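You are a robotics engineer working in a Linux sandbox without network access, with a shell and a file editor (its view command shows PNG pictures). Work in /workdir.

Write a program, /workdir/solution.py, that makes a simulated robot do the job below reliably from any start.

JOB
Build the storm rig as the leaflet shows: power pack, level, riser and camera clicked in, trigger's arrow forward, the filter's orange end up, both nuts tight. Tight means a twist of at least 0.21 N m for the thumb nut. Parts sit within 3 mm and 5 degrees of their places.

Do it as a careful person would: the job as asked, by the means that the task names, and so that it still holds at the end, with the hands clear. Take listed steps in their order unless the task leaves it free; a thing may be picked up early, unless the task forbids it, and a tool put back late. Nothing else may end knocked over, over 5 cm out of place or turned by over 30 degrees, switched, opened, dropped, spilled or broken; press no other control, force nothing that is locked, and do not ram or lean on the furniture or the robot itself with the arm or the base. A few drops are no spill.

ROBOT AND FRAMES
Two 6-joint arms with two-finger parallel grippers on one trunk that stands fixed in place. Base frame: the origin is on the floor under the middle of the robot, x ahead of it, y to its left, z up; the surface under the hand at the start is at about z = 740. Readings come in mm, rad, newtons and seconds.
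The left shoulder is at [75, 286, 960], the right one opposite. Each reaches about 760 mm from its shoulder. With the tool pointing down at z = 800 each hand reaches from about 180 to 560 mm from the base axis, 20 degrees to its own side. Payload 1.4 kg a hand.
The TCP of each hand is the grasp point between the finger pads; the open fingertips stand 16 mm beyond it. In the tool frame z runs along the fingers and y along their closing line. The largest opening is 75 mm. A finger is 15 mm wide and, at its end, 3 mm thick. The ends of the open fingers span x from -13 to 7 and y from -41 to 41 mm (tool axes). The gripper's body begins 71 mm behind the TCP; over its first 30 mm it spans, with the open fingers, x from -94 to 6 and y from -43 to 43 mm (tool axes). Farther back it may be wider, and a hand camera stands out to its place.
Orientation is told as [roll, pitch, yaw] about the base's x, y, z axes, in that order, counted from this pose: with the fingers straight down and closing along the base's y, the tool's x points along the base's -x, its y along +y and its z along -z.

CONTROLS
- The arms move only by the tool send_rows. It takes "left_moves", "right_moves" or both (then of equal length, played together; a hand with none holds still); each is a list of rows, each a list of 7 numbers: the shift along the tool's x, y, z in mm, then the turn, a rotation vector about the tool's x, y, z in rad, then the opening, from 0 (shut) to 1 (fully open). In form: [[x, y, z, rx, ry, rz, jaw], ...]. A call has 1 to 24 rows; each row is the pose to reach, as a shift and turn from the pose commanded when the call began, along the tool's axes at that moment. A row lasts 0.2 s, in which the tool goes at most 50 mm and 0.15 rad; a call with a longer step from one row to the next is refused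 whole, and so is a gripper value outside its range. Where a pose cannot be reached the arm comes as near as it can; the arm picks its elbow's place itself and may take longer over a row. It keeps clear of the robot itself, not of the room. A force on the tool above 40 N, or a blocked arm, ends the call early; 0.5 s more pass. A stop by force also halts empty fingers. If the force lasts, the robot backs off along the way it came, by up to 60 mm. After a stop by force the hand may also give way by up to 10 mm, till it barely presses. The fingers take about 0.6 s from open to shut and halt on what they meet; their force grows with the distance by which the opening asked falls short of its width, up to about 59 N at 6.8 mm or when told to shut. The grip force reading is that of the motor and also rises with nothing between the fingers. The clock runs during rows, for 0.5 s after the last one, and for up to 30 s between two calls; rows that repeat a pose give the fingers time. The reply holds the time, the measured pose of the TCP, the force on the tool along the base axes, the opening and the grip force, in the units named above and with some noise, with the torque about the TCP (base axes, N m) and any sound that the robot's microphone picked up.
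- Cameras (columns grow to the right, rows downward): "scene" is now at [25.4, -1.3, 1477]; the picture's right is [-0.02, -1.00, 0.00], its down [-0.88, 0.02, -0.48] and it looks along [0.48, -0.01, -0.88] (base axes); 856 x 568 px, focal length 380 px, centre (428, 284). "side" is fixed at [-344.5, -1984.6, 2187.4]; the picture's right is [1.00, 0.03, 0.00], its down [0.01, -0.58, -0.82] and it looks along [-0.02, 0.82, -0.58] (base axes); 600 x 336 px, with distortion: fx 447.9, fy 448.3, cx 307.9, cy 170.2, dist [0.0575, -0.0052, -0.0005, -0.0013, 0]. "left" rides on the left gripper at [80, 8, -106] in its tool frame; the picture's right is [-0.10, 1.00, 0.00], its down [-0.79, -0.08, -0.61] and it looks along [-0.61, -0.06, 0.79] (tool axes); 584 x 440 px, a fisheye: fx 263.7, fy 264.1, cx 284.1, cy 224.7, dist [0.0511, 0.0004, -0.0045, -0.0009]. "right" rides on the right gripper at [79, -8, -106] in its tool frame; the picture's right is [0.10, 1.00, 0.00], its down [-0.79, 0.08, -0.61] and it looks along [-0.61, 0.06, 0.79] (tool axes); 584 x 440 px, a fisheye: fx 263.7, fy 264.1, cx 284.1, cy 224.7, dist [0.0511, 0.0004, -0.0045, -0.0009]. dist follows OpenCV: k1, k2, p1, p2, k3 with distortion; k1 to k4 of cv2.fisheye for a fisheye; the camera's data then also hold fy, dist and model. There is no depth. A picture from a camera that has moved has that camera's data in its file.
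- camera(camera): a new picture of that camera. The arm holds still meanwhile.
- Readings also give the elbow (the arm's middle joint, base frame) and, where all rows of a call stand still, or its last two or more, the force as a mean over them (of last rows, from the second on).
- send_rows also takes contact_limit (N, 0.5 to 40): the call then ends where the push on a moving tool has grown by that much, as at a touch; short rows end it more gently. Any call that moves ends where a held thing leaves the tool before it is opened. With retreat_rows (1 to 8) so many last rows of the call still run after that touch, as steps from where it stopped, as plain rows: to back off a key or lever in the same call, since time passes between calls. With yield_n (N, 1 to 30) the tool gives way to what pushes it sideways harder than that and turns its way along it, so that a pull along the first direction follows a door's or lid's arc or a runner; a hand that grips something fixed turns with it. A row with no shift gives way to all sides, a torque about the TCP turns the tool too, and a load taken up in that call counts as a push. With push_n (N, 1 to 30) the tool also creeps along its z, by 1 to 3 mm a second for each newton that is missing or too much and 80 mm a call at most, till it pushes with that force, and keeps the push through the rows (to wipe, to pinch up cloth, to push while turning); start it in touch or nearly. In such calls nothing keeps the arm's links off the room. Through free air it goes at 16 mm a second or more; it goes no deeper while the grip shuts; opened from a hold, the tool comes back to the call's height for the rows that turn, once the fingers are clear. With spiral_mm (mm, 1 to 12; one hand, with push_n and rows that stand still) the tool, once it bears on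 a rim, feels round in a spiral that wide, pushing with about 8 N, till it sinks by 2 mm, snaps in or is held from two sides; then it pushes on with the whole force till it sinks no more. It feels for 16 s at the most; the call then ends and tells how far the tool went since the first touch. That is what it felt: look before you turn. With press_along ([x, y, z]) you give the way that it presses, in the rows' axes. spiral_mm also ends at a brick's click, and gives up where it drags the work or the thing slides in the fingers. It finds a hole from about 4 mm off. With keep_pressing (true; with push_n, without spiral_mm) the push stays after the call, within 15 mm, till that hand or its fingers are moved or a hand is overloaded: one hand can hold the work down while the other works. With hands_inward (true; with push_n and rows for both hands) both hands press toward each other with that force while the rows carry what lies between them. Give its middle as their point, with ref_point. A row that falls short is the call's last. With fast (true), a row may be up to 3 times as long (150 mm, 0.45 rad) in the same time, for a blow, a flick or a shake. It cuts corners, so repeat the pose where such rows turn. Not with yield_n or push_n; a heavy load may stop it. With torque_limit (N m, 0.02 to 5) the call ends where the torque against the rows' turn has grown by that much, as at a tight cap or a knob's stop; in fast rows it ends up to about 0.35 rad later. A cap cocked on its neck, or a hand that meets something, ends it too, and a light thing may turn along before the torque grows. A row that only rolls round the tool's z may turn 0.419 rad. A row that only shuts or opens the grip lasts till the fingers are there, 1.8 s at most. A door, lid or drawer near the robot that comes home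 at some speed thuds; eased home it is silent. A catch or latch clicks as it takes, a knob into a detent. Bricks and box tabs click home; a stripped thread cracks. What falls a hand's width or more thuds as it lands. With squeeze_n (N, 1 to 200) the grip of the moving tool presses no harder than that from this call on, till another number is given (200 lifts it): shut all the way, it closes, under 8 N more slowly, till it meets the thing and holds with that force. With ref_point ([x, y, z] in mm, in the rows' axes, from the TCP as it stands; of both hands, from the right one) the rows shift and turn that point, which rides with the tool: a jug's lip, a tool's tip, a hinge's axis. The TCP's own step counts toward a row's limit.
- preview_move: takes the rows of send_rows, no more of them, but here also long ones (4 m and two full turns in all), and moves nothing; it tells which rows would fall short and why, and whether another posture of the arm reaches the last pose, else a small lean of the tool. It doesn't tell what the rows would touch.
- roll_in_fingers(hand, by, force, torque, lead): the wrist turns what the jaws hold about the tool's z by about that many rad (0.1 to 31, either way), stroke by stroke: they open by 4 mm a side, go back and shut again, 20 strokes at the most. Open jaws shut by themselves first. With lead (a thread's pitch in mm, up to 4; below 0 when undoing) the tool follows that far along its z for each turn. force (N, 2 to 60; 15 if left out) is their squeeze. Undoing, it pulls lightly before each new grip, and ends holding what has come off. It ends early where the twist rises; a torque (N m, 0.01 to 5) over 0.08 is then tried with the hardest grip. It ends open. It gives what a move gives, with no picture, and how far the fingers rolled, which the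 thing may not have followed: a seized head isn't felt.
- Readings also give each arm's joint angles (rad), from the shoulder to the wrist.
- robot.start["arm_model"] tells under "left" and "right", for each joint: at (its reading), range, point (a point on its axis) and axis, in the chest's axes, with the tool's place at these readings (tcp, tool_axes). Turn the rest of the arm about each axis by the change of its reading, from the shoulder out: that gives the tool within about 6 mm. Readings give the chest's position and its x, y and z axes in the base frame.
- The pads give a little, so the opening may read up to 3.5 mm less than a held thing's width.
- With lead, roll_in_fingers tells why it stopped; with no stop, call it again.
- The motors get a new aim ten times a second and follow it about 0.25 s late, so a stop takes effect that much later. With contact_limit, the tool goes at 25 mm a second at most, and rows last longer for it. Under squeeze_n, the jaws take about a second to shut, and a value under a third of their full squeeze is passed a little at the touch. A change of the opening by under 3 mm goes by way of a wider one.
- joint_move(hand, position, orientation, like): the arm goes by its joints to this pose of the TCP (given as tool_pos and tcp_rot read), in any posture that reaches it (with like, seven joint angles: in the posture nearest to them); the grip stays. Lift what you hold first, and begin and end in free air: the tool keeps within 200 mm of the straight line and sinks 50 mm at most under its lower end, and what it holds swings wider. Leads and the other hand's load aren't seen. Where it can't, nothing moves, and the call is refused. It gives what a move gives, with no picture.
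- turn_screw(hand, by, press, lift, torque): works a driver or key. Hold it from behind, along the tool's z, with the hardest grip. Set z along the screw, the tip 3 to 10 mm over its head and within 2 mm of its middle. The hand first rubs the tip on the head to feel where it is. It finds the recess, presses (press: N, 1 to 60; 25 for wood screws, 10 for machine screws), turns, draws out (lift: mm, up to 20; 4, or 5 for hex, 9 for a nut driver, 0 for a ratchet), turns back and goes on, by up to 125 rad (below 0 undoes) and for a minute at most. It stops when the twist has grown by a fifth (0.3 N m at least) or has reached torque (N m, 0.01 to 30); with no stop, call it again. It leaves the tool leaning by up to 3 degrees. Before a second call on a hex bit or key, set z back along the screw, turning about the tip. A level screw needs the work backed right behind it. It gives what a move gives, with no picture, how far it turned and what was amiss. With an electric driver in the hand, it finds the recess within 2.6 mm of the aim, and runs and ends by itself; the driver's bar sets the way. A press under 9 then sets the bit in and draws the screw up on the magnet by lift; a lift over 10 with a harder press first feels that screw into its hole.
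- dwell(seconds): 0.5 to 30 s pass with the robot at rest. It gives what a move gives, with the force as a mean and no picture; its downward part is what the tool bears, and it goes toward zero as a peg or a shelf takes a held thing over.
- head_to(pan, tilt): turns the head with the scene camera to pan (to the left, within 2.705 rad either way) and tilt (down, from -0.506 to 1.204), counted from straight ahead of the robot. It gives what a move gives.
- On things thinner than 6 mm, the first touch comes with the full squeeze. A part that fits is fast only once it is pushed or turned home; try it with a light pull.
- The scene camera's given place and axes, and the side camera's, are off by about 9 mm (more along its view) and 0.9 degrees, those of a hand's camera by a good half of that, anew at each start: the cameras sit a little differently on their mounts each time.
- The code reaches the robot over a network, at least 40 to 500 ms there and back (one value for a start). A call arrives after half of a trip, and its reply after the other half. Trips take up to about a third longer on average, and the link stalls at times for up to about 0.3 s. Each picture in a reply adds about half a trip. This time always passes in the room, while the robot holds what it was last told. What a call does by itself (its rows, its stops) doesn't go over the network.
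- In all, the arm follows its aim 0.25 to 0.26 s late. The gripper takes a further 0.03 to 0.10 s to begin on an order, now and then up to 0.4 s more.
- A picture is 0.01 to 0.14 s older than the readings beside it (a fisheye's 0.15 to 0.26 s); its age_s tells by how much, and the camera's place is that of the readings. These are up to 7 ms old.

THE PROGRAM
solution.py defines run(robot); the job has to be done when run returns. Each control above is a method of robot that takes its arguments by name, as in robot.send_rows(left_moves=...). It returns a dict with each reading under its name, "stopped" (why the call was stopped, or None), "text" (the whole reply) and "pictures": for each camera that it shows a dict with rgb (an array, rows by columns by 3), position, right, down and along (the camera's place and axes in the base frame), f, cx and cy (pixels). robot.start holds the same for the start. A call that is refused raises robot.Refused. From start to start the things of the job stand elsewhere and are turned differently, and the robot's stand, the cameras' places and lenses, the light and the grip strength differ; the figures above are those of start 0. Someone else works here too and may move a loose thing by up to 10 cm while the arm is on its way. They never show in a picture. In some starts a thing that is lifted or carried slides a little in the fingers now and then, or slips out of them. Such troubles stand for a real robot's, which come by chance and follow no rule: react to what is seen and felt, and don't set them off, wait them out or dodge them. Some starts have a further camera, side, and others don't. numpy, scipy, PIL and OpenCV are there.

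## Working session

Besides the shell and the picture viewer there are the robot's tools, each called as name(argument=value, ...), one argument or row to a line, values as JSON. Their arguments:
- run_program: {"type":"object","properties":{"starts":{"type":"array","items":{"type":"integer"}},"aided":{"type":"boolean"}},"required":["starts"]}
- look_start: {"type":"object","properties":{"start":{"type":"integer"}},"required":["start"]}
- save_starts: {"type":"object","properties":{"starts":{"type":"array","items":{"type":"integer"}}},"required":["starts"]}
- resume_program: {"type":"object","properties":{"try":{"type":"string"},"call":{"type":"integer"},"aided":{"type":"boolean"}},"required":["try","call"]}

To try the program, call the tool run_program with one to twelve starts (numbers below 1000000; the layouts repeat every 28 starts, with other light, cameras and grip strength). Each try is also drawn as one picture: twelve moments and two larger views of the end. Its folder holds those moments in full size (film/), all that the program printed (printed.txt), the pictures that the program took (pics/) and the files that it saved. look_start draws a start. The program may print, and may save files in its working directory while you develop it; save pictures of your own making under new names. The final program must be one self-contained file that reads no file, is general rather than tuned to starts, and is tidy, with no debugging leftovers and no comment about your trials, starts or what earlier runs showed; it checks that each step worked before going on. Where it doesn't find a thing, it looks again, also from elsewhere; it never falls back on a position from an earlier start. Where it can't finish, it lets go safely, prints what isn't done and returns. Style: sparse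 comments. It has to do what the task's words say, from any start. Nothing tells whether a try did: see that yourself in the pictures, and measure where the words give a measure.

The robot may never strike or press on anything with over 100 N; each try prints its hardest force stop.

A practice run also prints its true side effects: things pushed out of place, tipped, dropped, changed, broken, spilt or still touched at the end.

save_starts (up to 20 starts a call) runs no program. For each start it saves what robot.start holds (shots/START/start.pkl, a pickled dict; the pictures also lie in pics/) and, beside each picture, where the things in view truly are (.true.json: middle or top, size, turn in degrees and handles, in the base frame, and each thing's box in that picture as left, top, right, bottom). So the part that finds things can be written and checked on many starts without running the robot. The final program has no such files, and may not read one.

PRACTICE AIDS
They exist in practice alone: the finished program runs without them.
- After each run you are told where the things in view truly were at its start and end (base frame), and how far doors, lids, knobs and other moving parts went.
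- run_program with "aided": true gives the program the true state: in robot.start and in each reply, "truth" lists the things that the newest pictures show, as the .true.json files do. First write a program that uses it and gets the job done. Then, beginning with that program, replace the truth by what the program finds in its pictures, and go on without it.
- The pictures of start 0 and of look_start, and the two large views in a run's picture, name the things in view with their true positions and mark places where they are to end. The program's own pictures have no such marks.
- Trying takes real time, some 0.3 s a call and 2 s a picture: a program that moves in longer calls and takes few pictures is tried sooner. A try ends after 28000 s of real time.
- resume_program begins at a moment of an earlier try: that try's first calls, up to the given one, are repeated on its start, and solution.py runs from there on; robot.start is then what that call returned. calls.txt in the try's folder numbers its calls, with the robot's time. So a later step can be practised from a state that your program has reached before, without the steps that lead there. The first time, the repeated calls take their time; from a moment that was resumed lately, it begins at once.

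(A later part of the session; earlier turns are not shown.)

```bash
cd /workdir && cat src/g_plan.py
```

```text
# ---------------------------------------------------------------- planning

Way = namedtuple('Way', 'cost arm grip')
Meeting = namedtuple('Meeting', 'cost give take hold T')
Ghost = namedtuple('Ghost', 'shape number')
BACK_OFF, NUT_BACK_OFF, HOVER, CRUISE, HANDS_APART = 55.0, 28.0, 10.0, 18.0, 6.0
# What it costs to set a part down and take it anew, and to pass it from hand to hand.
STAGE, PASSING = 6.0, 9.0


def open_for(grip, play=9.0):
    return min(FULL_OPENING, grip.width + 2 * play)


@lru_cache(None)
def usable_grips(kind):
    """The grips at which the hand touches the part with its pads alone."""
    def free(grip, opening, backs, least):
        balls = hand_balls(opening)
        X = apply(backed(grip.T, np.array(backs)), balls[:, :3])
        return (kind.shape.distance(X.reshape(-1, 3)).reshape(len(backs), -1) - balls[:, 3]).min() > least
    return [g for g in kind.grips if free(g, g.width + 1, [0], 0) and free(g, open_for(g), range(0, 60, 8), 1.5)]


def distances(layout, X, r, horizon=45.0):
    """From balls at X (..., 3) to the table and to a layout: {thing: (pose, doubt)}."""
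    shape, r = X.shape[:-1], np.broadcast_to(r, X.shape[:-1]).ravel()
    X = X.reshape(-1, 3)
    d = np.full(len(X), horizon)
    for thing, (T, doubt) in layout.items():
        s = thing.shape
        local = (X - T[:3, 3]) @ T[:3, :3]
        outside = np.maximum(s.lo - local, local - s.hi)
        near = np.flatnonzero(np.maximum(np.maximum(outside[:, 0], outside[:, 1]), outside[:, 2]) - r - doubt < d)
        if len(near):
            d[near] = np.minimum(d[near], s.distance(local[near]) - r[near] - doubt)
    return d.reshape(shape)


def arm_balls(arm, q, opening, load=()):
    """Places (n, m, 3) and radii of the balls that fill the hand, its load, the wrist and the forearm."""
    upper, fore, wrist, tool = arm.kin.frames(q)
    hand = np.vstack([hand_balls(opening), np.c_[np.reshape(load, (-1, 3)), np.zeros(len(load))]])
    groups = ((tool, hand), (wrist, WRIST_BALLS), (fore, FOREARM_BALLS))
    X = np.concatenate([apply(T, B[:, :3]) for T, B in groups], 1)
    return X, np.concatenate([B[:, 3] for _, B in groups]), len(hand), (upper[:, :3, 3], fore[:, :3, 3])


def body(arm, q, opening):
    """An arm as a layout."""
    links = UPPER_BALLS, FOREARM_BALLS, WRIST_BALLS, hand_balls(opening)
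    return {Ghost(Balls(balls), 0): place for balls, place in zip(links, zip(arm.kin.frames(q), (20, 20, 15, 0)))}


def clearance(arm, q, opening, layout, load=()):
    """How far the arm stays from things and from the table, and whether it keeps off the robot."""
    X, r, hand, upper_arm = arm_balls(arm, q, opening, load)
    things, table = distances(layout, X, r).min(1), (X[..., 2] - r).min(1) - TABLE
    own = [SHELF.distance(X.reshape(-1, 3)).reshape(X.shape[:2]) - r - 9,
           segment_distance(X, (-60, 0, 800), (-60, 0, 1600)) - r - 60,
           segment_distance(X[:, :hand], *upper_arm) - r[:hand] - 38]
    own += [segment_distance(X[:, :hand + 1], (60, y, 860), (60, y, 958)) - r[:hand + 1] - 72 for y in (-300, 300)]
    return things, table, np.min([d.min(1) for d in own], 0)


def grip_costs(arm, grip, kind, T, layout, offsets, play=9.0, margin=1.0, back=BACK_OFF):
    """For each twin of a part at T: the cost of holding it by `grip`, also when it is moved by `offsets`."""
    tools = kind.twins @ grip.T
    backs = backed(tools[:, None], back * np.array([0.35, 0.7, 1]))
    carried = pose(offsets) @ tools[:, None]
    q = arm.kin.joints(T @ np.concatenate([carried, pose(offsets[0]) @ backs], 1))
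    room = joint_room(q).min(1)
    costs, fit = np.full(len(tools), np.inf), np.flatnonzero(room > 0.045 * margin)
    if len(fit):
        things, table, own = (d.reshape(len(fit), -1).min(1)
                              for d in clearance(arm, q[fit].reshape(-1, 6), open_for(grip, play), layout))
        cost = grip.cost + 2 * np.clip(1 - room[fit] / 0.35, 0, 1) ** 2 + 3 * np.clip(1 - things / 14, 0, 1) ** 2
        costs[fit] = np.where(np.min([things, table, own], 0) > 5 * margin - 3.5, cost, np.inf)
    return costs


def lift_offsets(kind):
    return np.outer([0, 0.5, 1], (kind.lift + HOVER) * EZ)


def seat_offsets(kind):
    start = kind.entry + HOVER * unit(kind.entry)
    return np.array([kind.drop * EZ, (kind.drop * EZ + start) / 2, start, start + 10 * EZ])


def pick_costs(arm, grip, kind, T, layout, margin=1.0):
    return grip_costs(arm, grip, kind, T, layout, lift_offsets(kind) @ T[:3, :3], 9.0, margin)


def seat_costs(arm, grip, kind, T, layout, margin=1.0):
    back = NUT_BACK_OFF if kind is NUT else BACK_OFF
    return grip_costs(arm, grip, kind, T, layout, seat_offsets(kind), 4.0, margin, back)


def ways(costs, arms, kind, T, layout, fine=False):
    """The cost of each (arm, grip) that works at T."""
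    found = {(arm, grip): costs(arm, grip, kind, T, layout).min()
             for arm in arms for grip in usable_grips(kind) if grip.fine or not fine}
    return {key: cost for key, cost in found.items() if np.isfinite(cost)}


def padded(layout, extra):
    return {thing: (T, doubt + extra) for thing, (T, doubt) in layout.items()}


def pick_cost(arms, kind, T, layout, fine=False):
    """What it costs to take a part at T with some room to spare."""
    best = np.inf
    for grip in sorted(usable_grips(kind), key=lambda grip: grip.cost):
        if grip.cost < best and (grip.fine or not fine):
            best = min(best, *(pick_costs(arm, grip, kind, T, padded(layout, 7)).min() for arm in arms))
    return best


def roomy(arm, tools, opening, layout):
    """Which of many tool poses the arm can take, and what their lack of room costs."""
    q, balls = arm.kin.joints(tools), hand_balls(opening)
    lowest = (tools[:, 2, :3] @ balls[:, :3].T - balls[:, 3]).min(1) + tools[:, 2, 3]
    index = np.flatnonzero((joint_room(q) > 0.06) & (lowest > TABLE + 2))[:1500]
    things, table, own = clearance(arm, q[index], opening, layout)
    cost = 3 * np.clip(1 - things / 20, 0, 1) ** 2 + 2 * np.clip(1 - joint_room(q[index]) / 0.35, 0, 1) ** 2
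    free = np.min([things, table, own], 0) > 2
    return index[free], cost[free]


def pinches(kind, grip, slack=1.5):
    """Whether both fingertips would bear on the part, and nothing else of the hand."""
    def gaps(T, opening):
        balls = hand_balls(opening)
        return kind.shape.distance(apply(T, balls[:, :3])) - balls[:, 3], balls
    inside, balls = gaps(grip.T, grip.width - 4)
    pads = [(inside < 0) & (balls[:, 2] > -10) & (side * balls[:, 1] > 0) for side in (-1, 1)]
    return (min(pad.sum() for pad in pads) > 2 and gaps(grip.T, grip.width + slack)[0].min() > 0
            and all(gaps(backed(grip.closing().T, back), open_for(grip))[0].min() > 2 for back in (0, 15, 35)))


@lru_cache(None)
def any_grips(kind, count=500):
    """Grips from all sides, each across one of the part's solids."""
    shape, rng, grips = kind.shape, np.random.default_rng(0), []
    sizes = np.sort(shape.halves, 1)[:, 1:].prod(1)
    for i in rng.choice(len(sizes), 12 * count, p=sizes / sizes.sum()):
        half, axis = shape.halves[i], rng.integers(3)
        point = rng.uniform(-half, half) * (np.arange(3) != axis) * (EZ if shape.radii[i] and axis < 2 else 1)
        T = (inv(shape.to_blocks[i]) @ spin(2, rng.uniform(-PI, PI) * (shape.radii[i] > 0))
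             @ pose(point, np.roll(np.eye(3), axis - 1, 0)) @ spin(2, PI * rng.integers(2)) @ spin(1, rng.uniform(-PI, PI)))
        grip = Grip(backed(T, 8), 2 * half[axis], False, 4 + (0.01 + 0.2 * kind.mass) * norm(T[:3, 3] - shape.middle))
        if len(grips) < count and grip.width < 68 and pinches(kind, grip):
            grips.append(grip)
    return grips


@lru_cache(None)
def flush_grips(kind):
    """Grips from edge to edge for a filter that lies flat. It is as wide as the jaws open, so they end just above it."""
    grips = []
    for turn, tilt, quarter in grid([PI / 2, -PI / 2], [-0.25, 0, 0.3, 0.55], [0, 1][:1 + (kind is DARK_FILTER)]):
        height = 3 + 8 * (np.cos(tilt) + abs(np.sin(tilt)))
        T = backed(pose(kind.shape.middle) @ spin(0, PI / 2) @ spin(2, turn), height) @ spin(1, -tilt)
        grips.append(Grip(backed(T, 8), FULL_OPENING, False, 4 + 12 * tilt ** 2, tuple(quarter * PI / 2 * T[1, :3])))
    return grips


def flush_ways(arms, kind, T, layout):
    found = {(arm, grip): pick_costs(arm, grip.closing(), kind, T, layout).min() for arm in arms for grip in flush_grips(kind)}
    return {key: cost for key, cost in found.items() if np.isfinite(cost)}


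def varied_grips(kind, count, rng, skew):
    """Random variants of a part's grips, not yet checked."""
    bases = usable_grips(kind) + any_grips(kind)
    picks, wobble = rng.integers(len(bases), size=count), rng.uniform(-1, 1, (count, 5)) * rng.uniform(size=(count, 1)) ** 0.5
    tools = np.array([grip.T for grip in bases])[picks] @ pose(8 * EZ + wobble[:, :2] @ [(6, 0, 0), (0, 0, 4)])
    tools = backed(rng.choice(kind.twins, count) @ tools @ spin(1, 0.35 * wobble[:, 2]), 8)
    return [Grip(T, base.width, False, max(4, base.cost) + 0.7 * abs(x) + 1.5 * skew * np.hypot(a, b),
                 (skew * a * (0.5 if base.width < 5 else 0.15), 0, skew * b * 0.2))
            for T, base, (x, _, _, a, b) in zip(tools, map(bases.__getitem__, picks), wobble)]


def headroom(kind, grips, rests):
    """(rests, grips): how far the open hand stays off the table when the part lies in each of these rests."""
    balls, ups = hand_balls(0), (np.array(rests)[:, None] @ kind.twins)[..., 2, :]
    rooms = []
    for grip in grips:
        up = ups @ grip.T
        lowest = (up[..., :3] @ balls[:, :3].T - balls[:, 3]).min(-1) + up[..., 3] - np.abs(up[..., 1]) * open_for(grip) / 2
        rooms.append(np.where(up[..., 2] < -0.2, lowest, -np.inf).max(1))
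    return np.reshape(rooms, (-1, len(ups))).T


@lru_cache(None)
def righting(kind):
    """For each rest: what it costs to get the part from there into a fine grip, and the grips that lead on."""
    costs = np.array([0 if rest[2, 2] > 0.99 or kind is POST else np.inf for rest in kind.rests])
    grips, links = varied_grips(kind, 25000, np.random.default_rng(0), 0), [[] for _ in costs]
    rooms = headroom(kind, grips, kind.rests)
    for cost in (STAGE, 2 * STAGE):
        onward = np.minimum(rooms, rooms[costs < cost].max(0, initial=-np.inf))
        for rest in np.flatnonzero(np.isinf(costs)):
            fit = [replace(g, cost=g.cost + 3 * max(1 - room / 12, 0) ** 2) for g, room in zip(grips, onward[rest]) if room > 2.5]
            links[rest] = list(itertools.islice((g for g in sorted(fit, key=lambda g: g.cost) if pinches(kind, g)), 24))
            costs[rest] = cost if len(links[rest]) > 3 else np.inf
    return costs, links


def cost_to_go(kind, grips):
    """What it will cost to get from each of these grips to a fine one, by way of the table."""
    return STAGE + np.where(headroom(kind, grips, kind.rests) > 2.5, righting(kind)[0][:, None], np.inf).min(0, initial=PASSING)


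def odd_ways(arms, kind, T, layout, rng):
    """Like `ways`, with grips from any side and a little askew, for a part that is hard to get at."""
    links = [replace(grip, T=twin @ grip.T) for grips in righting(kind)[1] for grip in grips for twin in kind.twins]
    grips, found = links + varied_grips(kind, 20000, rng, 1), {}
    skews = pose(8 * EZ) @ twist([(0, 0, 0, *grip.skew) for grip in grips]) @ pose(-8 * EZ)
    tools = T @ np.array([grip.T for grip in grips]) @ skews
    for arm in arms:
        index, cost = roomy(arm, tools, min(open_for(grip) for grip in kind.grips), layout)
        fit = [grips[i] for i in index]
        cost += [grip.cost for grip in fit]
        for order in (cost + cost_to_go(kind, fit), cost + 6 * tools[index, 2, 2] ** 2):
            for grip in itertools.islice((fit[i] for i in np.argsort(order) if pinches(kind, fit[i])), 30):
                found[arm, grip] = pick_costs(arm, grip.closing(), kind, T, layout).min()
    return {key: cost for key, cost in found.items() if np.isfinite(cost)}


def best_way(first, second):
    both = [Way(first[key] + second[key], *key) for key in first if key in second]
    return min(both, key=lambda way: way.cost, default=None)


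def reach_costs(kind, keys, poses, offsets):
    """A quick bound from reach alone: the cost (poses, keys) of each (arm, grip)."""
    costs = np.empty((len(poses), len(keys)))
    for i, (arm, grip) in enumerate(keys):
        tools = pose(offsets[[0, -1]])[:, None] @ kind.twins[::2 if kind.round else 1] @ grip.T
        room = joint_room(arm.kin.joints(poses[:, None, None] @ tools)).min(1).max(1)
        costs[:, i] = np.where(room > 0.05, grip.cost + 2 * np.clip(1 - room / 0.35, 0, 1) ** 2, np.inf)
    return costs


def without(layout, *things):
    return {t: place for t, place in layout.items() if isinstance(t, Ghost) or not any(map(t.rides_on, things))}


def footprint(shape, rest=np.eye(4)):
    points = apply(rest, shape.skin) * (1, 1, 0)
    return points[np.unique(np.round(points / 16), axis=0, return_index=True)[1]]


def flat_distances(layout, X):
    """From points to the outlines of things, as seen from above."""
    d = np.full(X.shape[:-1], np.inf)
    for thing, (T, doubt) in layout.items():
        x, y, _ = T[:3, np.abs(T[2, :3]).argmin()]
        axes = spin(2, np.arctan2(y, x))[:3, :2]
        own, local = apply(T, thing.shape.skin) @ axes, X @ axes
        outside = np.maximum(own.min(0) - local, local - own.max(0))
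        d = np.minimum(d, norm(np.maximum(outside, 0)) + np.minimum(outside.max(-1), 0) - doubt)
    return d


def fall_risk(X, layout, table):
    """How badly a part would land if it slipped at these points."""
    beyond = np.maximum(table[0] - X[..., :2], X[..., :2] - table[1]).max(-1)
    return (np.abs(X[..., 2] - TABLE) / 60) ** 1.5 + 3 * (flat_distances(layout, X) < 15) + np.clip(12 + beyond / 5, 0, 25)


def free_spots(kind, rest, layout, table, rng, count=250):
    """Poses on the table with room around them, and how much."""
    x, y = rng.uniform(np.maximum(table[0], (200, -800)), np.minimum(table[1], (620, 800)), (int(count * (8 + kind.shape.reach / 5)), 2)).T
    poses = standing(x, y, rng.uniform(-PI, PI, len(x)))
    X = apply(poses, footprint(kind.shape, rest))
    inside = np.minimum(X[..., :2] - table[0], table[1] - X[..., :2]).min((1, 2))
    room = np.minimum(flat_distances(layout, X).min(1), np.minimum(inside, X[..., 0].min(1) - 190) + 5)
    keep = np.flatnonzero(room > 15)[:count]
    return poses[keep] @ rest, room[keep]


def stopover(kind, first, second, layout, later, table, rng, rest=np.eye(4)):
    """A spot that one of the `first` ways can serve, and one of the `second` can take from with `later` in place."""
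    def fitting(found, least):
        rooms = headroom(kind, [grip for _, grip in found], [rest])[0]
        return sorted((key for key, room in zip(found, rooms) if room > least), key=found.get)[:14]
    layouts, sides = (padded(layout, 2), padded({**layout, **later}, 2)), (fitting(first, 0), fitting(second, 2))
< truncated lines 291-294 >
... + [found[key] for key in keys]
              for found, keys in zip((first, second), sides)]
    extra = 2 * np.clip(1 - room / 60, 0, 1)
    bound = bounds[0].min(1) + bounds[1].min(1) + extra
    best = np.inf, None, None
    for i in np.argsort(bound)[:40]:
        if bound[i] >= best[0] - 0.5:
            break
        put, take = (best_way(found, {key: pick_costs(*key, kind, raised(spots[i], spare), things).min()
                                      for key in (keys[j] for j in np.argsort(b[i])[:4])})
                     for found, keys, b, things, spare in zip((first, second), sides, bounds, layouts, (2, 0)))
        if put.cost + take.cost + extra[i] < best[0]:
            best = put.cost + take.cost + extra[i], put._replace(cost=put.cost + take.cost), spots[i]
    return best[1:]


def hand_gap(give, take):
    """How far two hands stay apart while one closes in on a part and the other then leaves it."""
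    def between(staying, moving):
        near, far = Balls(hand_balls(staying.width)), hand_balls(open_for(moving))
        X = apply(inv(staying.T) @ backed(moving.T, np.array([0, 10, 25, BACK_OFF])), far[:, :3])
        return (near.distance(X.reshape(-1, 3)).reshape(4, -1) - far[:, 3]).min()
    return min(between(give, take), between(take, give))


def meeting(kind, first, second, layout, table, rng, count=1200):
    """How one of the `first` ways can pass a part to one of the `second` in the air; None if none can."""
    places = pose(rng.uniform((250, -200, TABLE + 50), (540, 200, TABLE + 300), (count, 3)))
    risk, layout = 0.4 * fall_risk(places[:, :3, 3], layout, table), padded(layout, 12)
    places = places @ twist(rng.normal(size=(count, 6)) * 0.3) @ spin(1, rng.uniform(-PI, PI, count))
    pairs = [(a, b) for a in first for b in second if a[0] is not b[0]]
    order = np.argsort([first[a] + second[b] for a, b in pairs] + rng.uniform(0, 5, len(pairs)))
    found, tried = [], 0
    for (giver, give), (taker, take) in (pairs[k] for k in np.repeat(order, min(3, len(kind.twins)))[:2500]):
        hold = replace(take, T=rng.choice(kind.twins) @ take.T)
        apart = hand_gap(give, hold)
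        if apart < HANDS_APART:
            continue
        # The hands come at the part each from its own side.
        facing = Rotation.align_vectors([(0, giver.side, 0)], [give.T[:3, 2] - hold.T[:3, 2]])[0].as_matrix()
        poses = places @ pose(R=facing) @ pose(-give.T[:3, 3])
        q, p = (arm.kin.joints(poses[:, None] @ backed(grip.T, np.array([0, 0.5, 1]) * BACK_OFF))
                for arm, grip in ((giver, give), (taker, hold)))
        room = np.minimum(joint_room(q), joint_room(p)).min(1)
        costs = (first[giver, give] + second[taker, take] + 20 / apart
                 + np.where(room > 0.12, risk + 3 * np.clip(1 - room / 0.4, 0, 1) ** 2, np.inf))
        load = apply(inv(give.T), kind.shape.skin)
        for i in np.argsort(costs)[:min(12, np.isfinite(costs).sum())]:
            rooms = (clearance(giver, q[i, :1], give.width, layout, load),
                     clearance(giver, q[i], open_for(give), {**layout, **body(taker, p[i, 0], take.width)}),
                     clearance(taker, p[i], open_for(take), {**layout, **body(giver, q[i, 0], give.width)}))
            if (np.hstack(rooms).min(1) > (HANDS_APART - 2, 20, 10)).all():
                found.append(Meeting(costs[i], Way(costs[i], giver, give), Way(0, taker, take), hold.T, poses[i]))
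                break
        tried += 1
        if len(found) >= 12 or tried >= 80:
            break
    return min(found, key=lambda plan: plan.cost, default=None)


def drag_plan(arms, part, layout, table, rng, count=20000):
    """How shut fingertips can draw a part to where it can be picked up: the way, and the shift."""
    def handy(T, room):
        if not part.fallen:
            return np.isfinite(pick_cost(arms, kind, T, layout))
        if kind in FILTERS:
            flat = levelled(min(T @ kind.twins @ inv(kind.rests[0]), key=lean_of)) @ kind.rests[0]
            return bool(flush_ways(arms, kind, flat, padded(layout, 7)))
        x, y, _ = apply(T, kind.shape.middle)
        return rooms[-1] > room and 250 < np.hypot(x - 60, abs(y) - 300) < 440

    kind, T, outline = part.kind, part.T, footprint(part.shape, part.T)
    X = apply(T, kind.shape.skin)
    top = X[(X[:, 2] - 0.08 * norm(X - X.mean(0))).argmax()] if part.fallen else apply(T, kind.top)
    top = np.maximum(top, (-np.inf, -np.inf, TABLE + 6))
    heading, lean, roll = rng.uniform((-PI, 0, -PI), (PI, 1.15, PI), (count, 3)).T
    tools = inv(T) @ backed(pose(top) @ spin(2, heading) @ spin(1, lean) @ TOOL_DOWN @ spin(2, roll), FINGER[0, 0])
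    hooks = sorted((cost + lean[i], k, i) for k, arm in enumerate(arms) for i, cost in zip(*roomy(arm, T @ tools, 0, layout)))
    for room, length, bearing in grid([35, 18], [50, 80, 120, 160, 220], np.arange(0, 6.2, 0.3)) if hooks else ():
        shifts = np.outer(np.arange(0, length + 1, 10), [np.cos(bearing), np.sin(bearing), 0])
        path, swept = pose(shifts) @ T, outline + shifts[:, None]
        rooms = flat_distances(layout, swept).min(1)
        inside = np.minimum(swept[-1, :, :2] - np.maximum(table[0], (195, -1000)), table[1] - swept[-1, :, :2]).min()
        if inside > 5 and (rooms >= np.minimum(8, rooms[0] + 0.15 * norm(shifts))).all() and handy(path[-1], room):
            for cost, k, i in hooks[:30]:
                poses = np.concatenate([path, raised(path[[0, -1]], 25)]) @ tools[i]
                if len(roomy(arms[k], poses, 0, layout)[0]) == len(poses):
                    return Way(cost, arms[k], Grip(tools[i], 0, False, cost)), shifts[-1]
    return None, None


def joint_line(arm, a, b, step=9.0):
    ends = arm.told(np.array([a, b]))
    length = norm(ends[0, :3, 3] - ends[1, :3, 3]) + 150 * norm(b - a)
    return np.linspace(a, b, int(length / step) + 2)


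def waypoints(arm, ends, count, rng):
    """Joint readings through which a way between two ends may lead."""
    A, B = arm.kin.frames(ends)[3]
    lifted = [raised(backed(T, back), height)
              for T in (A, B) for back, height in ((0, 12), (0, 30), (0, 70), (0, 130), (50, 0), (90, 40))]
    mixed = ends[0] + rng.uniform(-0.15, 1.15, (count, 1)) * (ends[1] - ends[0])
    level = arm.kin.frames(mixed)[3]
    level[:, :2, 3] += rng.normal(size=(count, 2)) * 50
    level[:, 2, 3] = min(A[2, 3], B[2, 3]) + (abs(A[2, 3] - B[2, 3]) + 40) * rng.uniform(size=count) ** 2
    mixed += rng.normal(size=(count, 6)) * 0.25 - rng.uniform(size=(count, 1)) * (0, 0.7, 0.3, -0.5, 0, 0)
    near = ends[rng.integers(2, size=count)] + rng.uniform(size=(count, 1)) * (rng.normal(size=(count, 6)) * 0.2 - (0, 0.6, 0, -0.3, 0, 0))
    nodes = np.vstack([arm.kin.joints(np.vstack([lifted, level])), mixed, near])
    return nodes[joint_room(nodes) > 0.03]


def route(arm, goal, opening, layout, load, floor, risk, rng):
    """Joint readings that lead the arm to `goal`, closely spaced, and the room at each; None if there is no way."""
    ends = np.array([arm.q, goal])
    tips = arm.kin.frames(ends)[3]

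    def rooms(q):
        things, table, own = clearance(arm, q, opening, layout, load)
        return np.stack([things, table + TABLE - floor, own + CRUISE], 1)
    at_ends = rooms(ends)

    def fits(q):
        away = norm(arm.kin.frames(q)[3][:, None, :3, 3] - tips[:, :3, 3])
        needed = np.minimum(CRUISE, (at_ends - 1.5 + np.maximum(away - 10, 0)[..., None] * (0.25, 0.5, 0.25)).min(1))
        return (rooms(q) >= needed).all(1)

    for count in (70, 120, 250) if len(load) else (0, 30, 100, 250)[:2 if floor > TABLE else 4]:
        nodes = waypoints(arm, ends, count, rng)
        nodes = np.vstack([ends, nodes[fits(nodes)] if len(nodes) else nodes])
        scaled, edges = nodes * (1, 1, 0.8, 0.5, 0.5, 0.4) + 1e-9 * rng.normal(size=nodes.shape), np.triu_indices(len(nodes), 1)
        lengths = norm(scaled[:, None] - scaled) + 0.05
        if len(load):
            X = apply(arm.kin.frames((nodes[:, None] + nodes) / 2)[3], load.mean(0))
            risks = risk(X)
            halves = norm(X - np.diagonal(X).T) * (risks + np.diagonal(risks)) / 600
            lengths += halves + halves.T
        passed, lengths = set(), np.triu(lengths, 1)
        for _ in range(40 + count):
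            before = dijkstra(lengths, False, 1, True)[1]
            if before[0] < 0:
                break
            chain = [0]
            while chain[-1] != 1:
                chain.append(before[chain[-1]])
            for a, b in {tuple(sorted(edge)) for edge in itertools.pairwise(chain)} - passed:
                blocked = np.flatnonzero(~fits(q := joint_line(arm, nodes[a], nodes[b])))
                if len(blocked):
                    spot = scaled[a] + (scaled[b] - scaled[a]) * blocked[len(blocked) // 2] / (len(q) - 1)
                    near = segment_distance(spot, scaled[edges[0]], scaled[edges[1]])[:, 0]
                    lengths[edges] *= 1 + np.clip(1 - near / 0.3, 0, 1)
                    lengths[a, b] = np.inf
                    break
                passed.add((a, b))
            else:
                path = np.vstack([joint_line(arm, nodes[a], nodes[b], 4.0)[1:] for a, b in itertools.pairwise(chain)])
                return path, (rooms(path)[:, :2] + (0, floor - TABLE)).min(1)
    return None


def steps_of(kind):
    return [step for step, (what, _, _) in enumerate(STEPS) if what is kind]


def place_on_plate(step):
    _, under, at = STEPS[step]
    return pose(at) if under is None else place_on_plate(under) @ pose(at)


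def lane(arm, T):
    """A layout that keeps the table free between an arm and a part."""
    line = np.array([60, -300 * arm.side, TABLE]) - T[:3, 3]
    return {Ghost(Shape([box(GREY, (-80, 300), 220, (0, 1))], 50), -1): (standing(*T[:2, 3], np.arctan2(line[1], line[0])), 0)}


def rig_before(step, plate):
    """The layout of the parts that sit on the plate when a step comes."""
    return {Ghost(STEPS[s][0].shape, s): (plate @ place_on_plate(s), 1.0) for s in range(step)}


def slide(A, B, steps):
    """Poses on the table that lead from A to B."""
    s = np.linspace(0, 1, steps)
    x, y, z = (A[:3, 3] + np.outer(s, B[:3, 3] - A[:3, 3])).T
    return standing(x, y, yaw_of(A) + s * wrap(yaw_of(B) - yaw_of(A)), z)


def plate_way(arms, plate, path, layout):
    def along(T):
        return {t: (T @ inv(plate.T) @ P if t.rides_on(plate) else P, doubt) for t, (P, doubt) in layout.items() if t is not plate}
    found = [Way(max(grip_costs(arm, grip, PLATE, T, along(T), np.array([0 * EZ, 8 * EZ]))[0] for T in path), arm, grip)
             for arm in arms for grip in usable_grips(PLATE)
             if joint_room(arm.kin.joints(path @ grip.T)).min() > 0.1]
    return min((way for way in found if np.isfinite(way.cost)), key=lambda way: way.cost, default=None)


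def wrist_play(arm, seats):
    """Over how many rad the hand can turn a nut at each of these seats, if it can bring one there."""
    tools = pose(seat_offsets(NUT)[[0, -1]])[:, None] @ NUT.twins @ usable_grips(NUT)[0].T
    free = (joint_room(arm.kin.joints(seats[:, None, None] @ tools)) > 0.08).sum(-1)
    return free[:, 0] * (free[:, 1] > 1) * NUT.period


def pairing_cost(picks, seats):
    """The least total cost of taking like parts to their seats. Each entry holds the costs (..., keys)."""
    return np.min([sum((a + b).min(-1) for a, b in zip(order, seats)) for order in itertools.permutations(picks)], 0)


def reach_bound(arms, poses, layout):
    """For each pose of the plate: what reach alone adds to the cost of the later steps."""
    cost = 0
    for kind in (HOLDER, TRIGGER, *FILTERS, POST, ROOF):
        keys = [(arm, grip) for arm in arms for grip in usable_grips(kind) if grip.fine]
        seats = [reach_costs(kind, keys, poses @ place_on_plate(step), seat_offsets(kind)) for step in steps_of(kind)]
        picks = [np.minimum(reach_costs(kind, keys, part.T[None], lift_offsets(kind)), 50 if part.parent else 2.5)
                 for part in layout if part.kind is kind]
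        cost = cost + pairing_cost(picks, seats)
    return cost


def racked_cost(arms, T, layout):
    """The cost of the parts that go from their stands to the plate at T, since they cannot be set down on the way."""
    cost, fixed = 0, {thing: place for thing, place in layout.items() if thing.parent or not thing.kind.grips}
    for kind in (*FILTERS, POST):
        keys = [(arm, grip) for arm in arms for grip in usable_grips(kind)]
        picks = [ways(pick_costs, arms, kind, part.T, without(fixed, part)) for part in layout if part.kind is kind]
        seats = [ways(seat_costs, arms, kind, T @ place_on_plate(step), rig_before(step, T)) for step in steps_of(kind)]
        cost += pairing_cost(*([np.array([found.get(key, 25) for key in keys]) for found in side] for side in (picks, seats)))
    return cost


def plate_plan(arms, plate, layout, table, shiftable):
    """Where the plate should lie for the hands to reach every seat, and which parts lie in its way."""
    here, yaws = plate.T, np.radians([-135, -120, -105, -90, -75, -60, -45])
    x, y, yaw = grid(np.arange(max(table[0][0] + 95, 300), 470, 20), np.arange(-420, 161, 20), [*yaws, yaw_of(here)]).T
    poses = np.vstack([here[None], standing(x, y, yaw)])
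    play = np.min([np.max([wrist_play(arm, poses @ place_on_plate(step)) for arm in arms], 0) for step in steps_of(NUT)], 0)
    poses, play = poses[play > 1.9], play[play > 1.9]
    paths = np.array([slide(here, T, 9) for T in poses])
    moved = norm((poses - here).reshape(-1, 16)) > 0
    cost = (moved + norm(poses[:, :3, 3] - here[:3, 3]) / 250 + np.abs(wrap(yaw_of(poses) - yaw_of(here)))
            + np.minimum(4, 3 * wrap(yaw_of(poses) + PI / 2) ** 2) + 2 * np.clip(3.4 - play, 0, None))
    corners = apply(poses, grid([-125, 125], [-85, 85], [0]))[..., :2]
    cost[moved & (np.minimum(corners - np.maximum(table[0], (195, -1000)), table[1] - corners).min((1, 2)) < 0)] = np.inf
    in_way = {}
    for thing, (T, doubt) in without(layout, plate).items():
        local = apply(inv(paths[:, 1:]), apply(T, footprint(thing.shape)))
        in_way[thing] = moved & ((np.abs(local[..., :2]) - (125, 85)).max(-1).min((1, 2)) < 10 + doubt)
        cost[in_way[thing]] += 1.3 + (thing.shape.reach / 60) ** 2 if thing in shiftable else np.inf
    index = np.flatnonzero(np.isfinite(cost))
    cost[index] += reach_bound(arms, poses[index], layout)
    found = []
    for i in sorted(index, key=cost.__getitem__)[:150]:
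        blockers = [thing for thing in in_way if in_way[thing][i]]
        if not moved[i] or plate_way(arms, plate, paths[i], without(layout, *blockers)):
            found.append((cost[i] + 0.7 * racked_cost(arms, poses[i], layout), poses[i], blockers))
        if len(found) >= 30 or len(found) >= 8 and min(f[0] for f in found) < cost[i] + 12:
            break
    return min(found, key=lambda f: f[0], default=(0, here, []))[1:]
```

```bash
cd /workdir && cat src/j_skills.py
```

```text
# ---------------------------------------------------------------- handling parts

Seat = namedtuple('Seat', 'base at entry drop')
GRIP_SPREAD = np.array([1.0, 0.3, 1.0, 0.01, 0.015, 0.01])
CREEP_SPREAD = np.array([0.3, 0.05, 0.3, 0.002, 0.005, 0.002])
SLIDE_SPREAD = np.array([3, 0.3, 3, 0.01, 0.08, 0.02])
SEAT_SPREAD = np.array([0.4, 0.4, 0.4, 0.006, 0.006, 0.012])
PITCH, THREAD, TIGHT = 1.25, 7.0, 0.29


def short_of(seat, part):
    return (inv(seat.base.T @ seat.at) @ part.T)[:3, 3] @ unit(seat.entry)


def mouth_of(seat):
    """How far short of its seat a part has surely entered."""
    return 0.9 * norm(seat.entry) - 3


def lies_in(seat, part):
    T = inv(seat.base.T @ seat.at) @ part.T
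    return (short_of(seat, part) < mouth_of(seat) and norm(np.cross(T[:3, 3], unit(seat.entry))) < 4
            and gap(part.kind.twins, T)[1].min() < 0.2)


class Skills(Hands):
    def see_held(self, view, arm, slid):
        """Follows the part in the hand; with `slid` it is also looked for farther down and turned in the fingers."""
        part = arm.held
        self.belief.loosen(arm.grasp.slot, CREEP_SPREAD)
        if slid:
            match, (M, spread) = self.match(view, part), self.expected(view, part)
            downs = unit(np.array([EZ, -EZ @ arm.T[:3, :3] * (1, 0, 1)]))
            moves = np.vstack([*(pose(length * downs) for length in (0, 4, 8, 12, 16)),
                               pose(8 * EZ) @ spin(1, np.array([-0.24, -0.12, 0.12, 0.24])) @ pose(-8 * EZ)])[1:]
            merits = [self.fit(match, inv(view.camera.T) @ arm.T @ move @ inv(arm.T) @ part.T, BETWEEN_VIEWS / 2).merit
                      for move in moves]
            if max(merits) > max(merits[0], self.fit(match, M, spread).merit - 0.1) + 0.18:
                arm.grasp.local = moves[np.argmax(merits)] @ arm.grasp.local
                self.belief.loosen(arm.grasp.slot, SLIDE_SPREAD)
                self.note('slid', untwist(moves[np.argmax(merits)]), np.round(merits, 2).tolist())
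        if self.track(view, part, least=0.3) is False and slid:
            self.belief.loosen(arm.grasp.slot, SLIDE_SPREAD)
            self.track(view, part)

    def watch(self, arm, base=None, slid=False):
        """Looks at the part in the hand and at what it is to meet. A pinched filter shows only edge-on."""
        before = base and base.T
        view, _ = self.look(arm, *filter(None, [base]))
        if not (arm.held.kind in FILTERS and arm.grip.width < 5):
            self.see_held(view, arm, slid)
        if base and (base not in self.present() or norm(base.T[:3, 3] - before[:3, 3]) > 15):
            raise Setback(f'the {base.kind.name} does not stand as expected')

    def witness(self, arm, base):
        """The other hand's camera checks from the side how the part sits in the fingers."""
        other, point = self.other(arm), self.middle(arm.held)
        options = self.viewpoints(other, point, 170, 280, self.obstacles(other), 500)
        sights = unit(apply(other.kin.frames(options)[3], other.camera.local[:3, 3]) - point)
        for q in options[np.argsort(-np.abs(sights @ arm.T[:3, 1]))[:3]]:
            try:
                self.travel(other, q)
            except NoWay:
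                continue
            view = self.look(other, base)[0]
            self.see_fingers(view, arm)
            before = arm.grasp.local
            self.belief.loosen(arm.grasp.slot, SLIDE_SPREAD)
            self.see_held(view, arm, True)
            self.note('witness', untwist(inv(before) @ arm.grasp.local) * np.r_[1, 1, 1, 57, 57, 57])
            return self.park(other)

    def tool_for(self, arm, T):
        """The tool's pose that brings the held part to T."""
        return T @ inv(arm.held.T) @ arm.T

    def best_twin(self, costs, arm, grip, kind, T, layout):
        for margin in (1, 0):
            found = costs(arm, grip, kind, T, layout, margin)
            if np.isfinite(found.min()):
                return kind.twins[found.argmin()]
        raise Setback(f'there is no room for the hand at the {kind.name}')

    def actual_grip(self, arm):
        return replace(arm.grip, T=inv(arm.held.T) @ arm.T)

    def held_twin(self, costs, arm, T, base=None):
        return self.best_twin(costs, arm, self.actual_grip(arm), arm.held.kind, T, self.layout(base))

    def close_in(self, arm, thing, hold):
        """Brings the open fingers round a thing. `hold` is the tool's pose in the thing's frame."""
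        def check():
            seen = self.look(arm, thing)[1][thing]
            if thing.kind.round:
                thing.local = thing.local @ spin(2, yaw_of(inv(thing.T) @ before))
            unseen = seen is False and not (self.other(arm).held or thing.shows_poorly())
            if unseen or max(gap(before, thing.T) / np.array([18, 0.25])) > 1:
                raise Setback(f'the {thing.kind.name} does not stand as expected')
            q = arm.kin.joints(backed(thing.T @ hold, np.array([0, 15, 30])))
            if clearance(arm, q, arm.jaw, without(self.obstacles(arm, thing), thing))[0].min() < -5:
                raise Setback(f'something stands in the way to the {thing.kind.name}')
        before = thing.T
        self.go(arm, backed(thing.T @ hold, BACK_OFF))
        check()
        self.reach(arm, backed(thing.T @ hold, BACK_OFF - 5), 8)
        self.reach(arm, backed(thing.T @ hold, 26), 3, 10)
        check()
        if gap(arm.T, backed(thing.T @ hold, 26))[0] > 4:
            self.reach(arm, backed(thing.T @ hold, 26), 3, 10)
        if arm.grip.width == FULL_OPENING:
            return self.straddle(arm, thing, thing.T @ hold)
        if self.straight(arm, thing.T @ hold, 6, contact_limit=14):
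            self.straight(arm, backed(arm.T, 5), 6)
        self.reach(arm, thing.T @ hold, 1.3, 6, contact_limit=14)

    def straddle(self, arm, part, T, roll=0.08):
        """One fingertip pushes a flat filter along; the other is then rolled down past its far edge."""
        def rolled(angles):
            return tip @ twist(np.multiply.outer(angles, np.r_[0, 0, 0, np.cross(EY, down)])) @ inv(tip)
        tip, down = pose((0, FULL_OPENING / 2, FINGER[0, 0])), -EZ @ T[:3, :3]
        self.reach(arm, raised(T @ pose(5 * EY) @ rolled(roll), 3), 1.2, 4)
        self.straight(arm, raised(arm.T, -10), 2, contact_limit=3)
        self.press(arm, -EZ, 2, 4)
        self.note('tip down', apply(arm.T, [[0, 37.5, 16], [0, -37.5, 16]]))
        along = -T[:3, 1] @ arm.T[:3, :3]
        self.play(arm, line(np.eye(4), pose(20 * along), 12), push_n=2, press_along=down.tolist())
        self.note('pushed', apply(arm.T, [[0, 37.5, 16], [0, -37.5, 16]]))
        share = np.linspace(0.1, 1, 10)
        self.play(arm, pose(np.outer(share, 3 * along)) @ rolled(-roll * share), push_n=10, press_along=down.tolist())
        self.note('rolled', apply(arm.T, [[0, 37.5, 16], [0, -37.5, 16]]))
        part.local = pose(T[:3, 1] * ((arm.T - T)[:3, 3] @ T[:3, 1])) @ part.local

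    def back_off(self, arm, distance=BACK_OFF):
        path = line(arm.T, backed(arm.T, distance), int(distance))
        path = path[np.cumprod(joint_room(arm.kin.joints(path)) > 0) > 0]
        if len(path):
            self.straight(arm, path[-1], 14)

    def let_go(self, arm, play=4.0, distance=BACK_OFF):
        arm.held = None
        self.set_jaw(arm, open_for(arm.grip, play))
        arm.bear(0)
        self.back_off(arm, distance)

    def take_hold(self, part, way, hold=None):
        arm, grip, kind = way.arm, way.grip, part.kind
        if hold is None:
            hold = self.best_twin(pick_costs, arm, grip.closing(), kind, part.T, without(self.layout(part), part)) @ grip.T
        arm.jaw, arm.grip, closing = open_for(grip), grip, replace(grip, T=hold).closing().T
        self.close_in(arm, part, closing)
        offset = untwist(inv(arm.T) @ part.T @ closing) * (1, 0, 1, 0, 1, 0)
        self.set_jaw(arm, 0)
        if not arm.holds():
            self.let_go(arm, 9)
            raise Setback(f'the fingers did not get hold of the {kind.name}')
        arm.held, arm.aim, arm.failures = part, arm.told(arm.q), 0
        arm.sure = grip.fine and isinstance(part.parent, (Thing, type(None))) and not part.fallen
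        arm.grasp.reset(arm, twist(offset), GRIP_SPREAD * (1 if arm.sure else (2, 2, 2, 4, 3, 4)))
        part.reset(arm.grasp, inv(grip.T), np.zeros(6))
        arm.bear(kind.mass)

    def pick(self, part, way):
        kind, seated = part.kind, part.rides_on(self.plate)
        self.take_hold(part, way)
        part.haunts, sunk = [part.T], max(TABLE - apply(part.T, part.shape.skin)[:, 2].min(), 0)
        lift = part.T[:3, :3] @ seat_offsets(kind)[2] if seated else lift_offsets(kind)[-1] + sunk * EZ
        self.reach(way.arm, pose(lift) @ way.arm.T, 4, 8)

    def put_down(self, arm, spot):
        part = arm.held
        spot = spot @ self.held_twin(pick_costs, arm, spot)
        self.go(arm, self.tool_for(arm, raised(spot, 22)))
        self.watch(arm, slid=True)
        if flat_distances(self.layout(part), apply(spot, part.shape.skin)).min() < -2:
            raise Setback(f'the spot for the {part.kind.name} is not free')
        self.reach(arm, self.tool_for(arm, raised(spot, 5)), 2, 8)
        if self.straight(arm, self.tool_for(arm, raised(spot, -5)), 3, contact_limit=5) and (part.T - spot)[2, 3] > 3:
            self.press(arm, -EZ, 4)
        part.fallen = lean_of(spot) > 0.05
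        if part.fallen:
            part.reset(None, spot, ADRIFT)
        else:
            part.reset(None, levelled(part.T), on_table(3, 0.04))
        part.setbacks.clear()
        self.let_go(arm, 8)
        if self.look(arm, part)[1][part] is False:
            part.lose(fallen=True)
            raise Setback(f'the {part.kind.name} did not stay as it was set down')

    def pass_on(self, plan):
        """One hand takes a part over from the other."""
        giver = plan.give.arm
        self.go(giver, self.tool_for(giver, plan.T))
        self.watch(giver, slid=True)
        self.take_hold(giver.held, plan.take, plan.hold)
        self.let_go(giver, 9)

    def slide_plate(self, way, goal):
        """The plate is too heavy to carry: the hand takes half of its weight and slides it. The arm gives like a spring."""
        arm, plate = way.arm, self.plate
        self.take_hold(plate, way)
        try:
            stopped = self.straight(arm, raised(arm.T, 8), 6)
            for _ in range(36):
                here, strain = levelled(plate.T), inv(arm.aim) @ arm.told(arm.q)
                steps = max(gap(here, goal) / np.array([18, 0.09]))
                if stopped or steps < 0.25 or norm(strain[:3, 3]) > 85:
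                    break
                stopped = self.straight(arm, slide(here, goal, int(steps) + 2)[1] @ inv(here) @ arm.T, 10)
            self.note('strain', untwist(strain) * np.r_[1, 1, 1, 57, 57, 57], _)
            if not stopped:
                self.play(arm, line(np.eye(4), inv(arm.aim) @ arm.told(arm.q), 12))
        finally:
            plate.reset(None, levelled(plate.T), on_table(5, 0.05))
            plate.known, plate.fallen = True, False
            self.let_go(arm, 8)
        self.look(arm, plate)

    def drag(self, part, way, shift):
        """Draws a part over the table with shut fingertips."""
        arm, before = way.arm, part.T
        arm.jaw = 0
        self.go(arm, raised(part.T @ way.grip.T, 25))
        for height in (12, 5):
            unseen = self.look(arm, part)[1][part] is False and not part.shows_poorly()
            moved = self.middle(part) - apply(before, part.shape.middle)
            if unseen or norm(moved) > 18:
                raise Setback(f'the {part.kind.name} does not stand as expected')
            self.reach(arm, pose(moved + height * EZ) @ before @ way.grip.T, 1.0, 6)
        self.straight(arm, raised(arm.T, -12), 3, contact_limit=4)
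        self.press(arm, -EZ, 8)
        start = arm.T
        for share in np.linspace(0, 1, int(norm(shift) / 25) + 2)[1:]:
            self.straight(arm, pose(share * shift + (arm.T - start)[2, 3] * EZ) @ start, 6, push_n=8,
                          press_along=(-EZ @ arm.T[:3, :3]).tolist())
        part.reset(None, pose((arm.T - start)[:3, 3] * (1, 1, 0)) @ part.T, adjoint(inv(pose(R=part.T[:3, :3]))) * on_table(10, 0.2))
        self.reach(arm, raised(arm.T, 25), 5, 10)
        if not self.look(arm, part)[1][part] and part.fallen:
            raise Setback(f'the {part.kind.name} has not moved as expected')

    # -- fitting

    def press(self, arm, direction, force, rows=6, **options):
        along = direction @ arm.T[:3, :3]
        return self.play(arm, [np.eye(4)] * rows, push_n=force, press_along=along.tolist(), **options)

    def slide_in(self, arm, seat):
        """Slides the held part sideways into its seat. Force would wedge it or tip the rig: the hand leads it, rocking."""
        inward = -seat.base.T[:3, :3] @ unit(seat.entry)
        along, across, up = np.array([inward, np.cross(inward, EZ), EZ]) @ arm.T[:3, :3]
        share, lead, stalls = np.linspace(0.1, 1, 10)[:, None], 0.0, 0
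        wave = np.sin(2 * PI * share)
        while stalls < 3 and (short := short_of(seat, arm.held)) > -0.5:
            step = min(short + 7, 11) - lead
            feel = 1.2 * stalls * (wave * across + np.sin(4 * PI * share) * up)
            self.play(arm, twist(np.c_[share * step * along + feel, 0.045 * (short < 15) * wave * across]))
            gone = short - short_of(seat, arm.held)
            lead, stalls = lead + step - gone, stalls + (gone < 1.5)
            self.note('led', short - gone, lead)
        self.play(arm, line(np.eye(4), pose(-0.7 * lead * along), 4))

    def press_home(self, arm, part):
        """Presses on a part's top with shut fingertips; it then lies flat in its seat."""
        def over(height):
            return backed(pose(apply(part.T, part.kind.top) + height * EZ, turn), FINGER[0, 0])
        turn = arm.T[:3, :3]
        self.set_jaw(arm, 0)
        self.reach(arm, over(20), 3, 12)
        self.look(arm, part)
        self.reach(arm, over(8), 1.5, 8)
        self.straight(arm, over(-4), 3, contact_limit=5)
        for force in (12, 18, 24) if part.kind.clicks else (8,):
            if not self.clicked():
                self.press(arm, -EZ, force, 8)
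        self.reach(arm, over(30), 6, 10)

    def lower_in(self, arm, seat, T):
        """Lowers the held part into its seat, feeling for it if need be. Gives how far short it first touched."""
        down, part = -seat.base.T[:3, 2], arm.held
        self.straight(arm, T, 3, contact_limit=6)
        touch = short_of(seat, part)
        self.note('lowered', (inv(seat.base.T @ seat.at) @ part.T)[:3, 3])
        if touch > max(mouth_of(seat), seat.drop + 3):
            self.press(arm, down, 10 if part.kind.clicks else 8, spiral_mm=3)
            self.note('spiral', (inv(seat.base.T @ seat.at) @ part.T)[:3, 3])
        if not (seat.drop or self.clicked() or short_of(seat, part) > mouth_of(seat)):
            self.press(arm, down, 12 if part.kind.clicks else 6, 8)
        return touch

    def engage(self, arm, seat, twin, aside, unsure):
        """One try at working the held part into its seat, aimed `aside` of the middle."""
        kind, (base, at, entry, drop) = arm.held.kind, seat
        depth, out = norm(entry), unit(entry)

        def tool(distance, up=0.0):
            return self.tool_for(arm, base.T @ at @ pose(distance * out + up * EZ + aside) @ twin)
        self.go(arm, tool(depth + HOVER, 10))
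        self.sounds.clear()
        self.watch(arm, base, slid=True)
        if unsure:
            self.witness(arm, base)
        # That a long part has slid hardly shows.
        spare = 3.5 * (kind in RACKED)
        for height, within, speed in ((6, 1.5, 8), (3, 0.9, 4)):
            self.reach(arm, tool(depth + height + spare), within, speed, contact_limit=16)
            self.watch(arm, base)
        self.note('aimed', (inv(base.T @ at) @ arm.held.T)[:3, 3])
        self.reach(arm, tool(depth + 2.5 + spare), 0.9, 4)
        touch = self.lower_in(arm, seat, tool(drop - 2)) if out[2] else self.slide_in(arm, seat)
        self.watch(arm, base)
        self.note('seen', (inv(base.T @ at) @ arm.held.T)[:3, 3])
        if short_of(seat, arm.held) > depth + 1 and out[2]:
            arm.grasp.local = pose((touch - depth) * -EZ @ arm.T[:3, :3]) @ arm.grasp.local

    def insert(self, arm, seat):
        """Brings the held part into a seat, which lies at `at` in the frame of `base`, and leaves it there."""
        part, (base, at, entry, drop) = arm.held, seat
        twin, out = self.held_twin(seat_costs, arm, base.T @ at, base), unit(entry)
        part.haunts[1:] = [base.T @ at @ pose(share * entry) @ twin for share in (0, 0.5, 1)]
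        for attempt in range(4):
            doubts = attempt + arm.failures + (part.kind in RACKED) * (2 - arm.sure)
            self.engage(arm, seat, twin, np.cross(out, self.rng.normal(size=3)) * 0.5 * (attempt > 1), doubts > 1)
            short = short_of(seat, part)
            if self.clicked() or short < max(drop + 4, mouth_of(seat) * (attempt > 0)):
                self.set_seated(part, seat)
                self.let_go(arm, distance=NUT_BACK_OFF if part.kind is NUT else BACK_OFF)
                return self.finish(arm, part, seat, short > drop + 3)
            self.reach(arm, pose((norm(entry) + HOVER - short) * base.T[:3, :3] @ out) @ arm.T, 4, 8)
        raise Setback(f'the {part.kind.name} did not go home')

    def set_seated(self, part, seat):
        out, short = unit(seat.entry), short_of(seat, part) * (part.kind is NUT)
        twin = min(part.kind.twins, key=lambda twin: gap(seat.base.T @ seat.at @ twin, part.T)[1])
        part.reset(seat.base, seat.at @ pose(short * out) @ twin, SEAT_SPREAD + 1.5 * np.r_[out, 0, 0, 0])
        part.fallen = False

    def confirm(self, arm, part, seen):
        """Looks from other sides for a part that hasn't shown in its seat. A filter shows best from the front."""
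        eyes, face, verdicts = [arm.camera.T[:3, 3]], -self.plate.T[:3, 1] * (part.kind in FILTERS), [seen]
        for _ in range(3):
            view = self.visit(self.arms, self.middle(part), (170, 260), eyes, face)
            if view:
                eyes.append(view.camera.T[:3, 3])
                verdicts.append(self.track(view, part) and bool(self.match(view, part).favour(inv(view.camera.T) @ part.T) > -0.3))
                self.note('confirm', verdicts[-1], self.match(view, part).favour(inv(view.camera.T) @ part.T))
                if verdicts[-1]:
                    return
        if False in verdicts:
            part.lose(fallen=True)
            raise Setback(f'the {part.kind.name} is not in its seat')

    def finish(self, arm, part, seat, doubtful):
        """Checks a part that has been left in its seat, and presses it home if need be."""
        kind, seen = part.kind, self.look(arm, part)[1][part]
        self.note('left', (inv(seat.base.T @ seat.at) @ part.T)[:3, 3], self.sounds, seen)
        if kind.top and (not self.clicked() if kind.clicks else doubtful or seen is False or short_of(seat, part) > 2):
            self.press_home(arm, part)
            seen = self.look(arm, part)[1][part]
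            self.note('pressed home', (inv(seat.base.T @ seat.at) @ part.T)[:3, 3], self.sounds, seen)
        if kind.clicks and self.clicked():
            return
        if not seen:
            self.confirm(arm, part, seen)
        if kind.clicks or kind is not NUT and short_of(seat, part) > (1.8 if kind is TRIGGER else 3):
            raise Setback(f'the {kind.name} is not home')

    # -- screwing

    def twist_on(self, arm, rows):
        return float(np.dot(self.play(arm, rows)[arm.name + '_ft_torque'], -arm.T[:3, 2]))

    def stroke_range(self, arm, nut, seat, grip):
        """The longest run of turns about a nut, clockwise, that the hand has room for."""
        yaws = np.arange(0, -4 * PI, -0.035)
        tools = pose(apply(seat.base.T @ seat.at, THREAD * EZ)) @ spin(2, yaws) @ grip.T
        free = set(roomy(arm, tools, open_for(grip, 5), without(self.layout(nut), nut))[0])
        runs = [list(run) for fits, run in itertools.groupby(range(len(yaws)), free.__contains__) if fits]
        return yaws[max(runs, key=len, default=[])]

    def snug(self, arm, tools, friction):
        """Turns on in small steps while the twist grows. True once the nut is tight."""
        twists = []
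        for before, T in itertools.pairwise(arm.told(arm.kin.joints(tools))):
            twists.append(self.twist_on(arm, [inv(before) @ T] * 2) - friction)
            if len(twists) > 2 and np.mean(twists[-3:]) > TIGHT:
                self.note('snug', np.round(twists, 2).tolist())
                return True
            if len(twists) > 11 and np.mean(twists[-3:]) < 0.06:
                break
        self.note('not snug', np.round(twists, 2).tolist())
        return False

    def screw(self, nut, seat):
        """Runs a nut down its stud stroke by stroke, and tightens it."""
        def tools(turns):
            return pose(nut.T[:3, 3]) @ spin(2, turns) @ grip.T

        def place():
            return np.abs(wrap(yaws - yaw_of(arm.T @ inv(grip.T)))).argmin()
        grip, frictions = usable_grips(NUT)[0], []
        arm, yaws = max(((arm, self.stroke_range(arm, nut, seat, grip)) for arm in self.arms), key=lambda way: len(way[1]))
        if len(yaws) < 25:
            raise Setback('there is no room to turn the nut')
        arm.grip, arm.jaw = grip, open_for(grip, 5)
        above = raised(tools(yaws), NUT_BACK_OFF - 8)
        self.go(arm, above[np.minimum(joint_room(arm.kin.joints(above)), 0.15).argmax()])
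        self.look(arm, nut)
        self.reach(arm, tools(yaws[place()]), 2, 6, contact_limit=10)
        for _ in range(int(3 * THREAD / PITCH * 2 * PI / np.ptp(yaws))):
            self.follow(arm, arm.kin.joints(tools(yaws[place()::-1])))
            self.look(arm, nut)
            self.reach(arm, tools(yaws[0]), 1.2, 6)
            self.set_jaw(arm, 0)
            if not arm.holds():
                self.let_go(arm, 5, NUT_BACK_OFF)
                self.confirm(arm, nut, None)
                raise Setback('the fingers did not get hold of the nut')
            helix = raised(tools(yaws), (yaws - yaws[0]) * PITCH / (2 * PI) - 0.5)
            tight = False
            if self.follow(arm, arm.kin.joints(helix), torque_limit=0.12):
                tight = self.snug(arm, helix[place():], np.median(frictions or 0.08))
            else:
                frictions.append(self.twist_on(arm, [np.eye(4)]))
            nut.local = raised(nut.local, (yaws[place()] - yaws[0]) * PITCH / (2 * PI))
            self.belief.loosen(nut.slot, [0.3, 0.3, 0.4, 0, 0, 0])
            self.note('stroke', np.ptp(yaws), (inv(seat.at) @ nut.local)[:3, 3], np.round(frictions[-1:], 2).tolist())
            self.set_jaw(arm, open_for(grip, 5))
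            if tight:
                self.back_off(arm, NUT_BACK_OFF)
                self.look(arm, nut)
                if (inv(seat.at) @ nut.local)[2, 3] > 3:
                    raise Setback('the nut binds before it bears on the roof')
                return
        raise Setback('the nut does not get tight')
```

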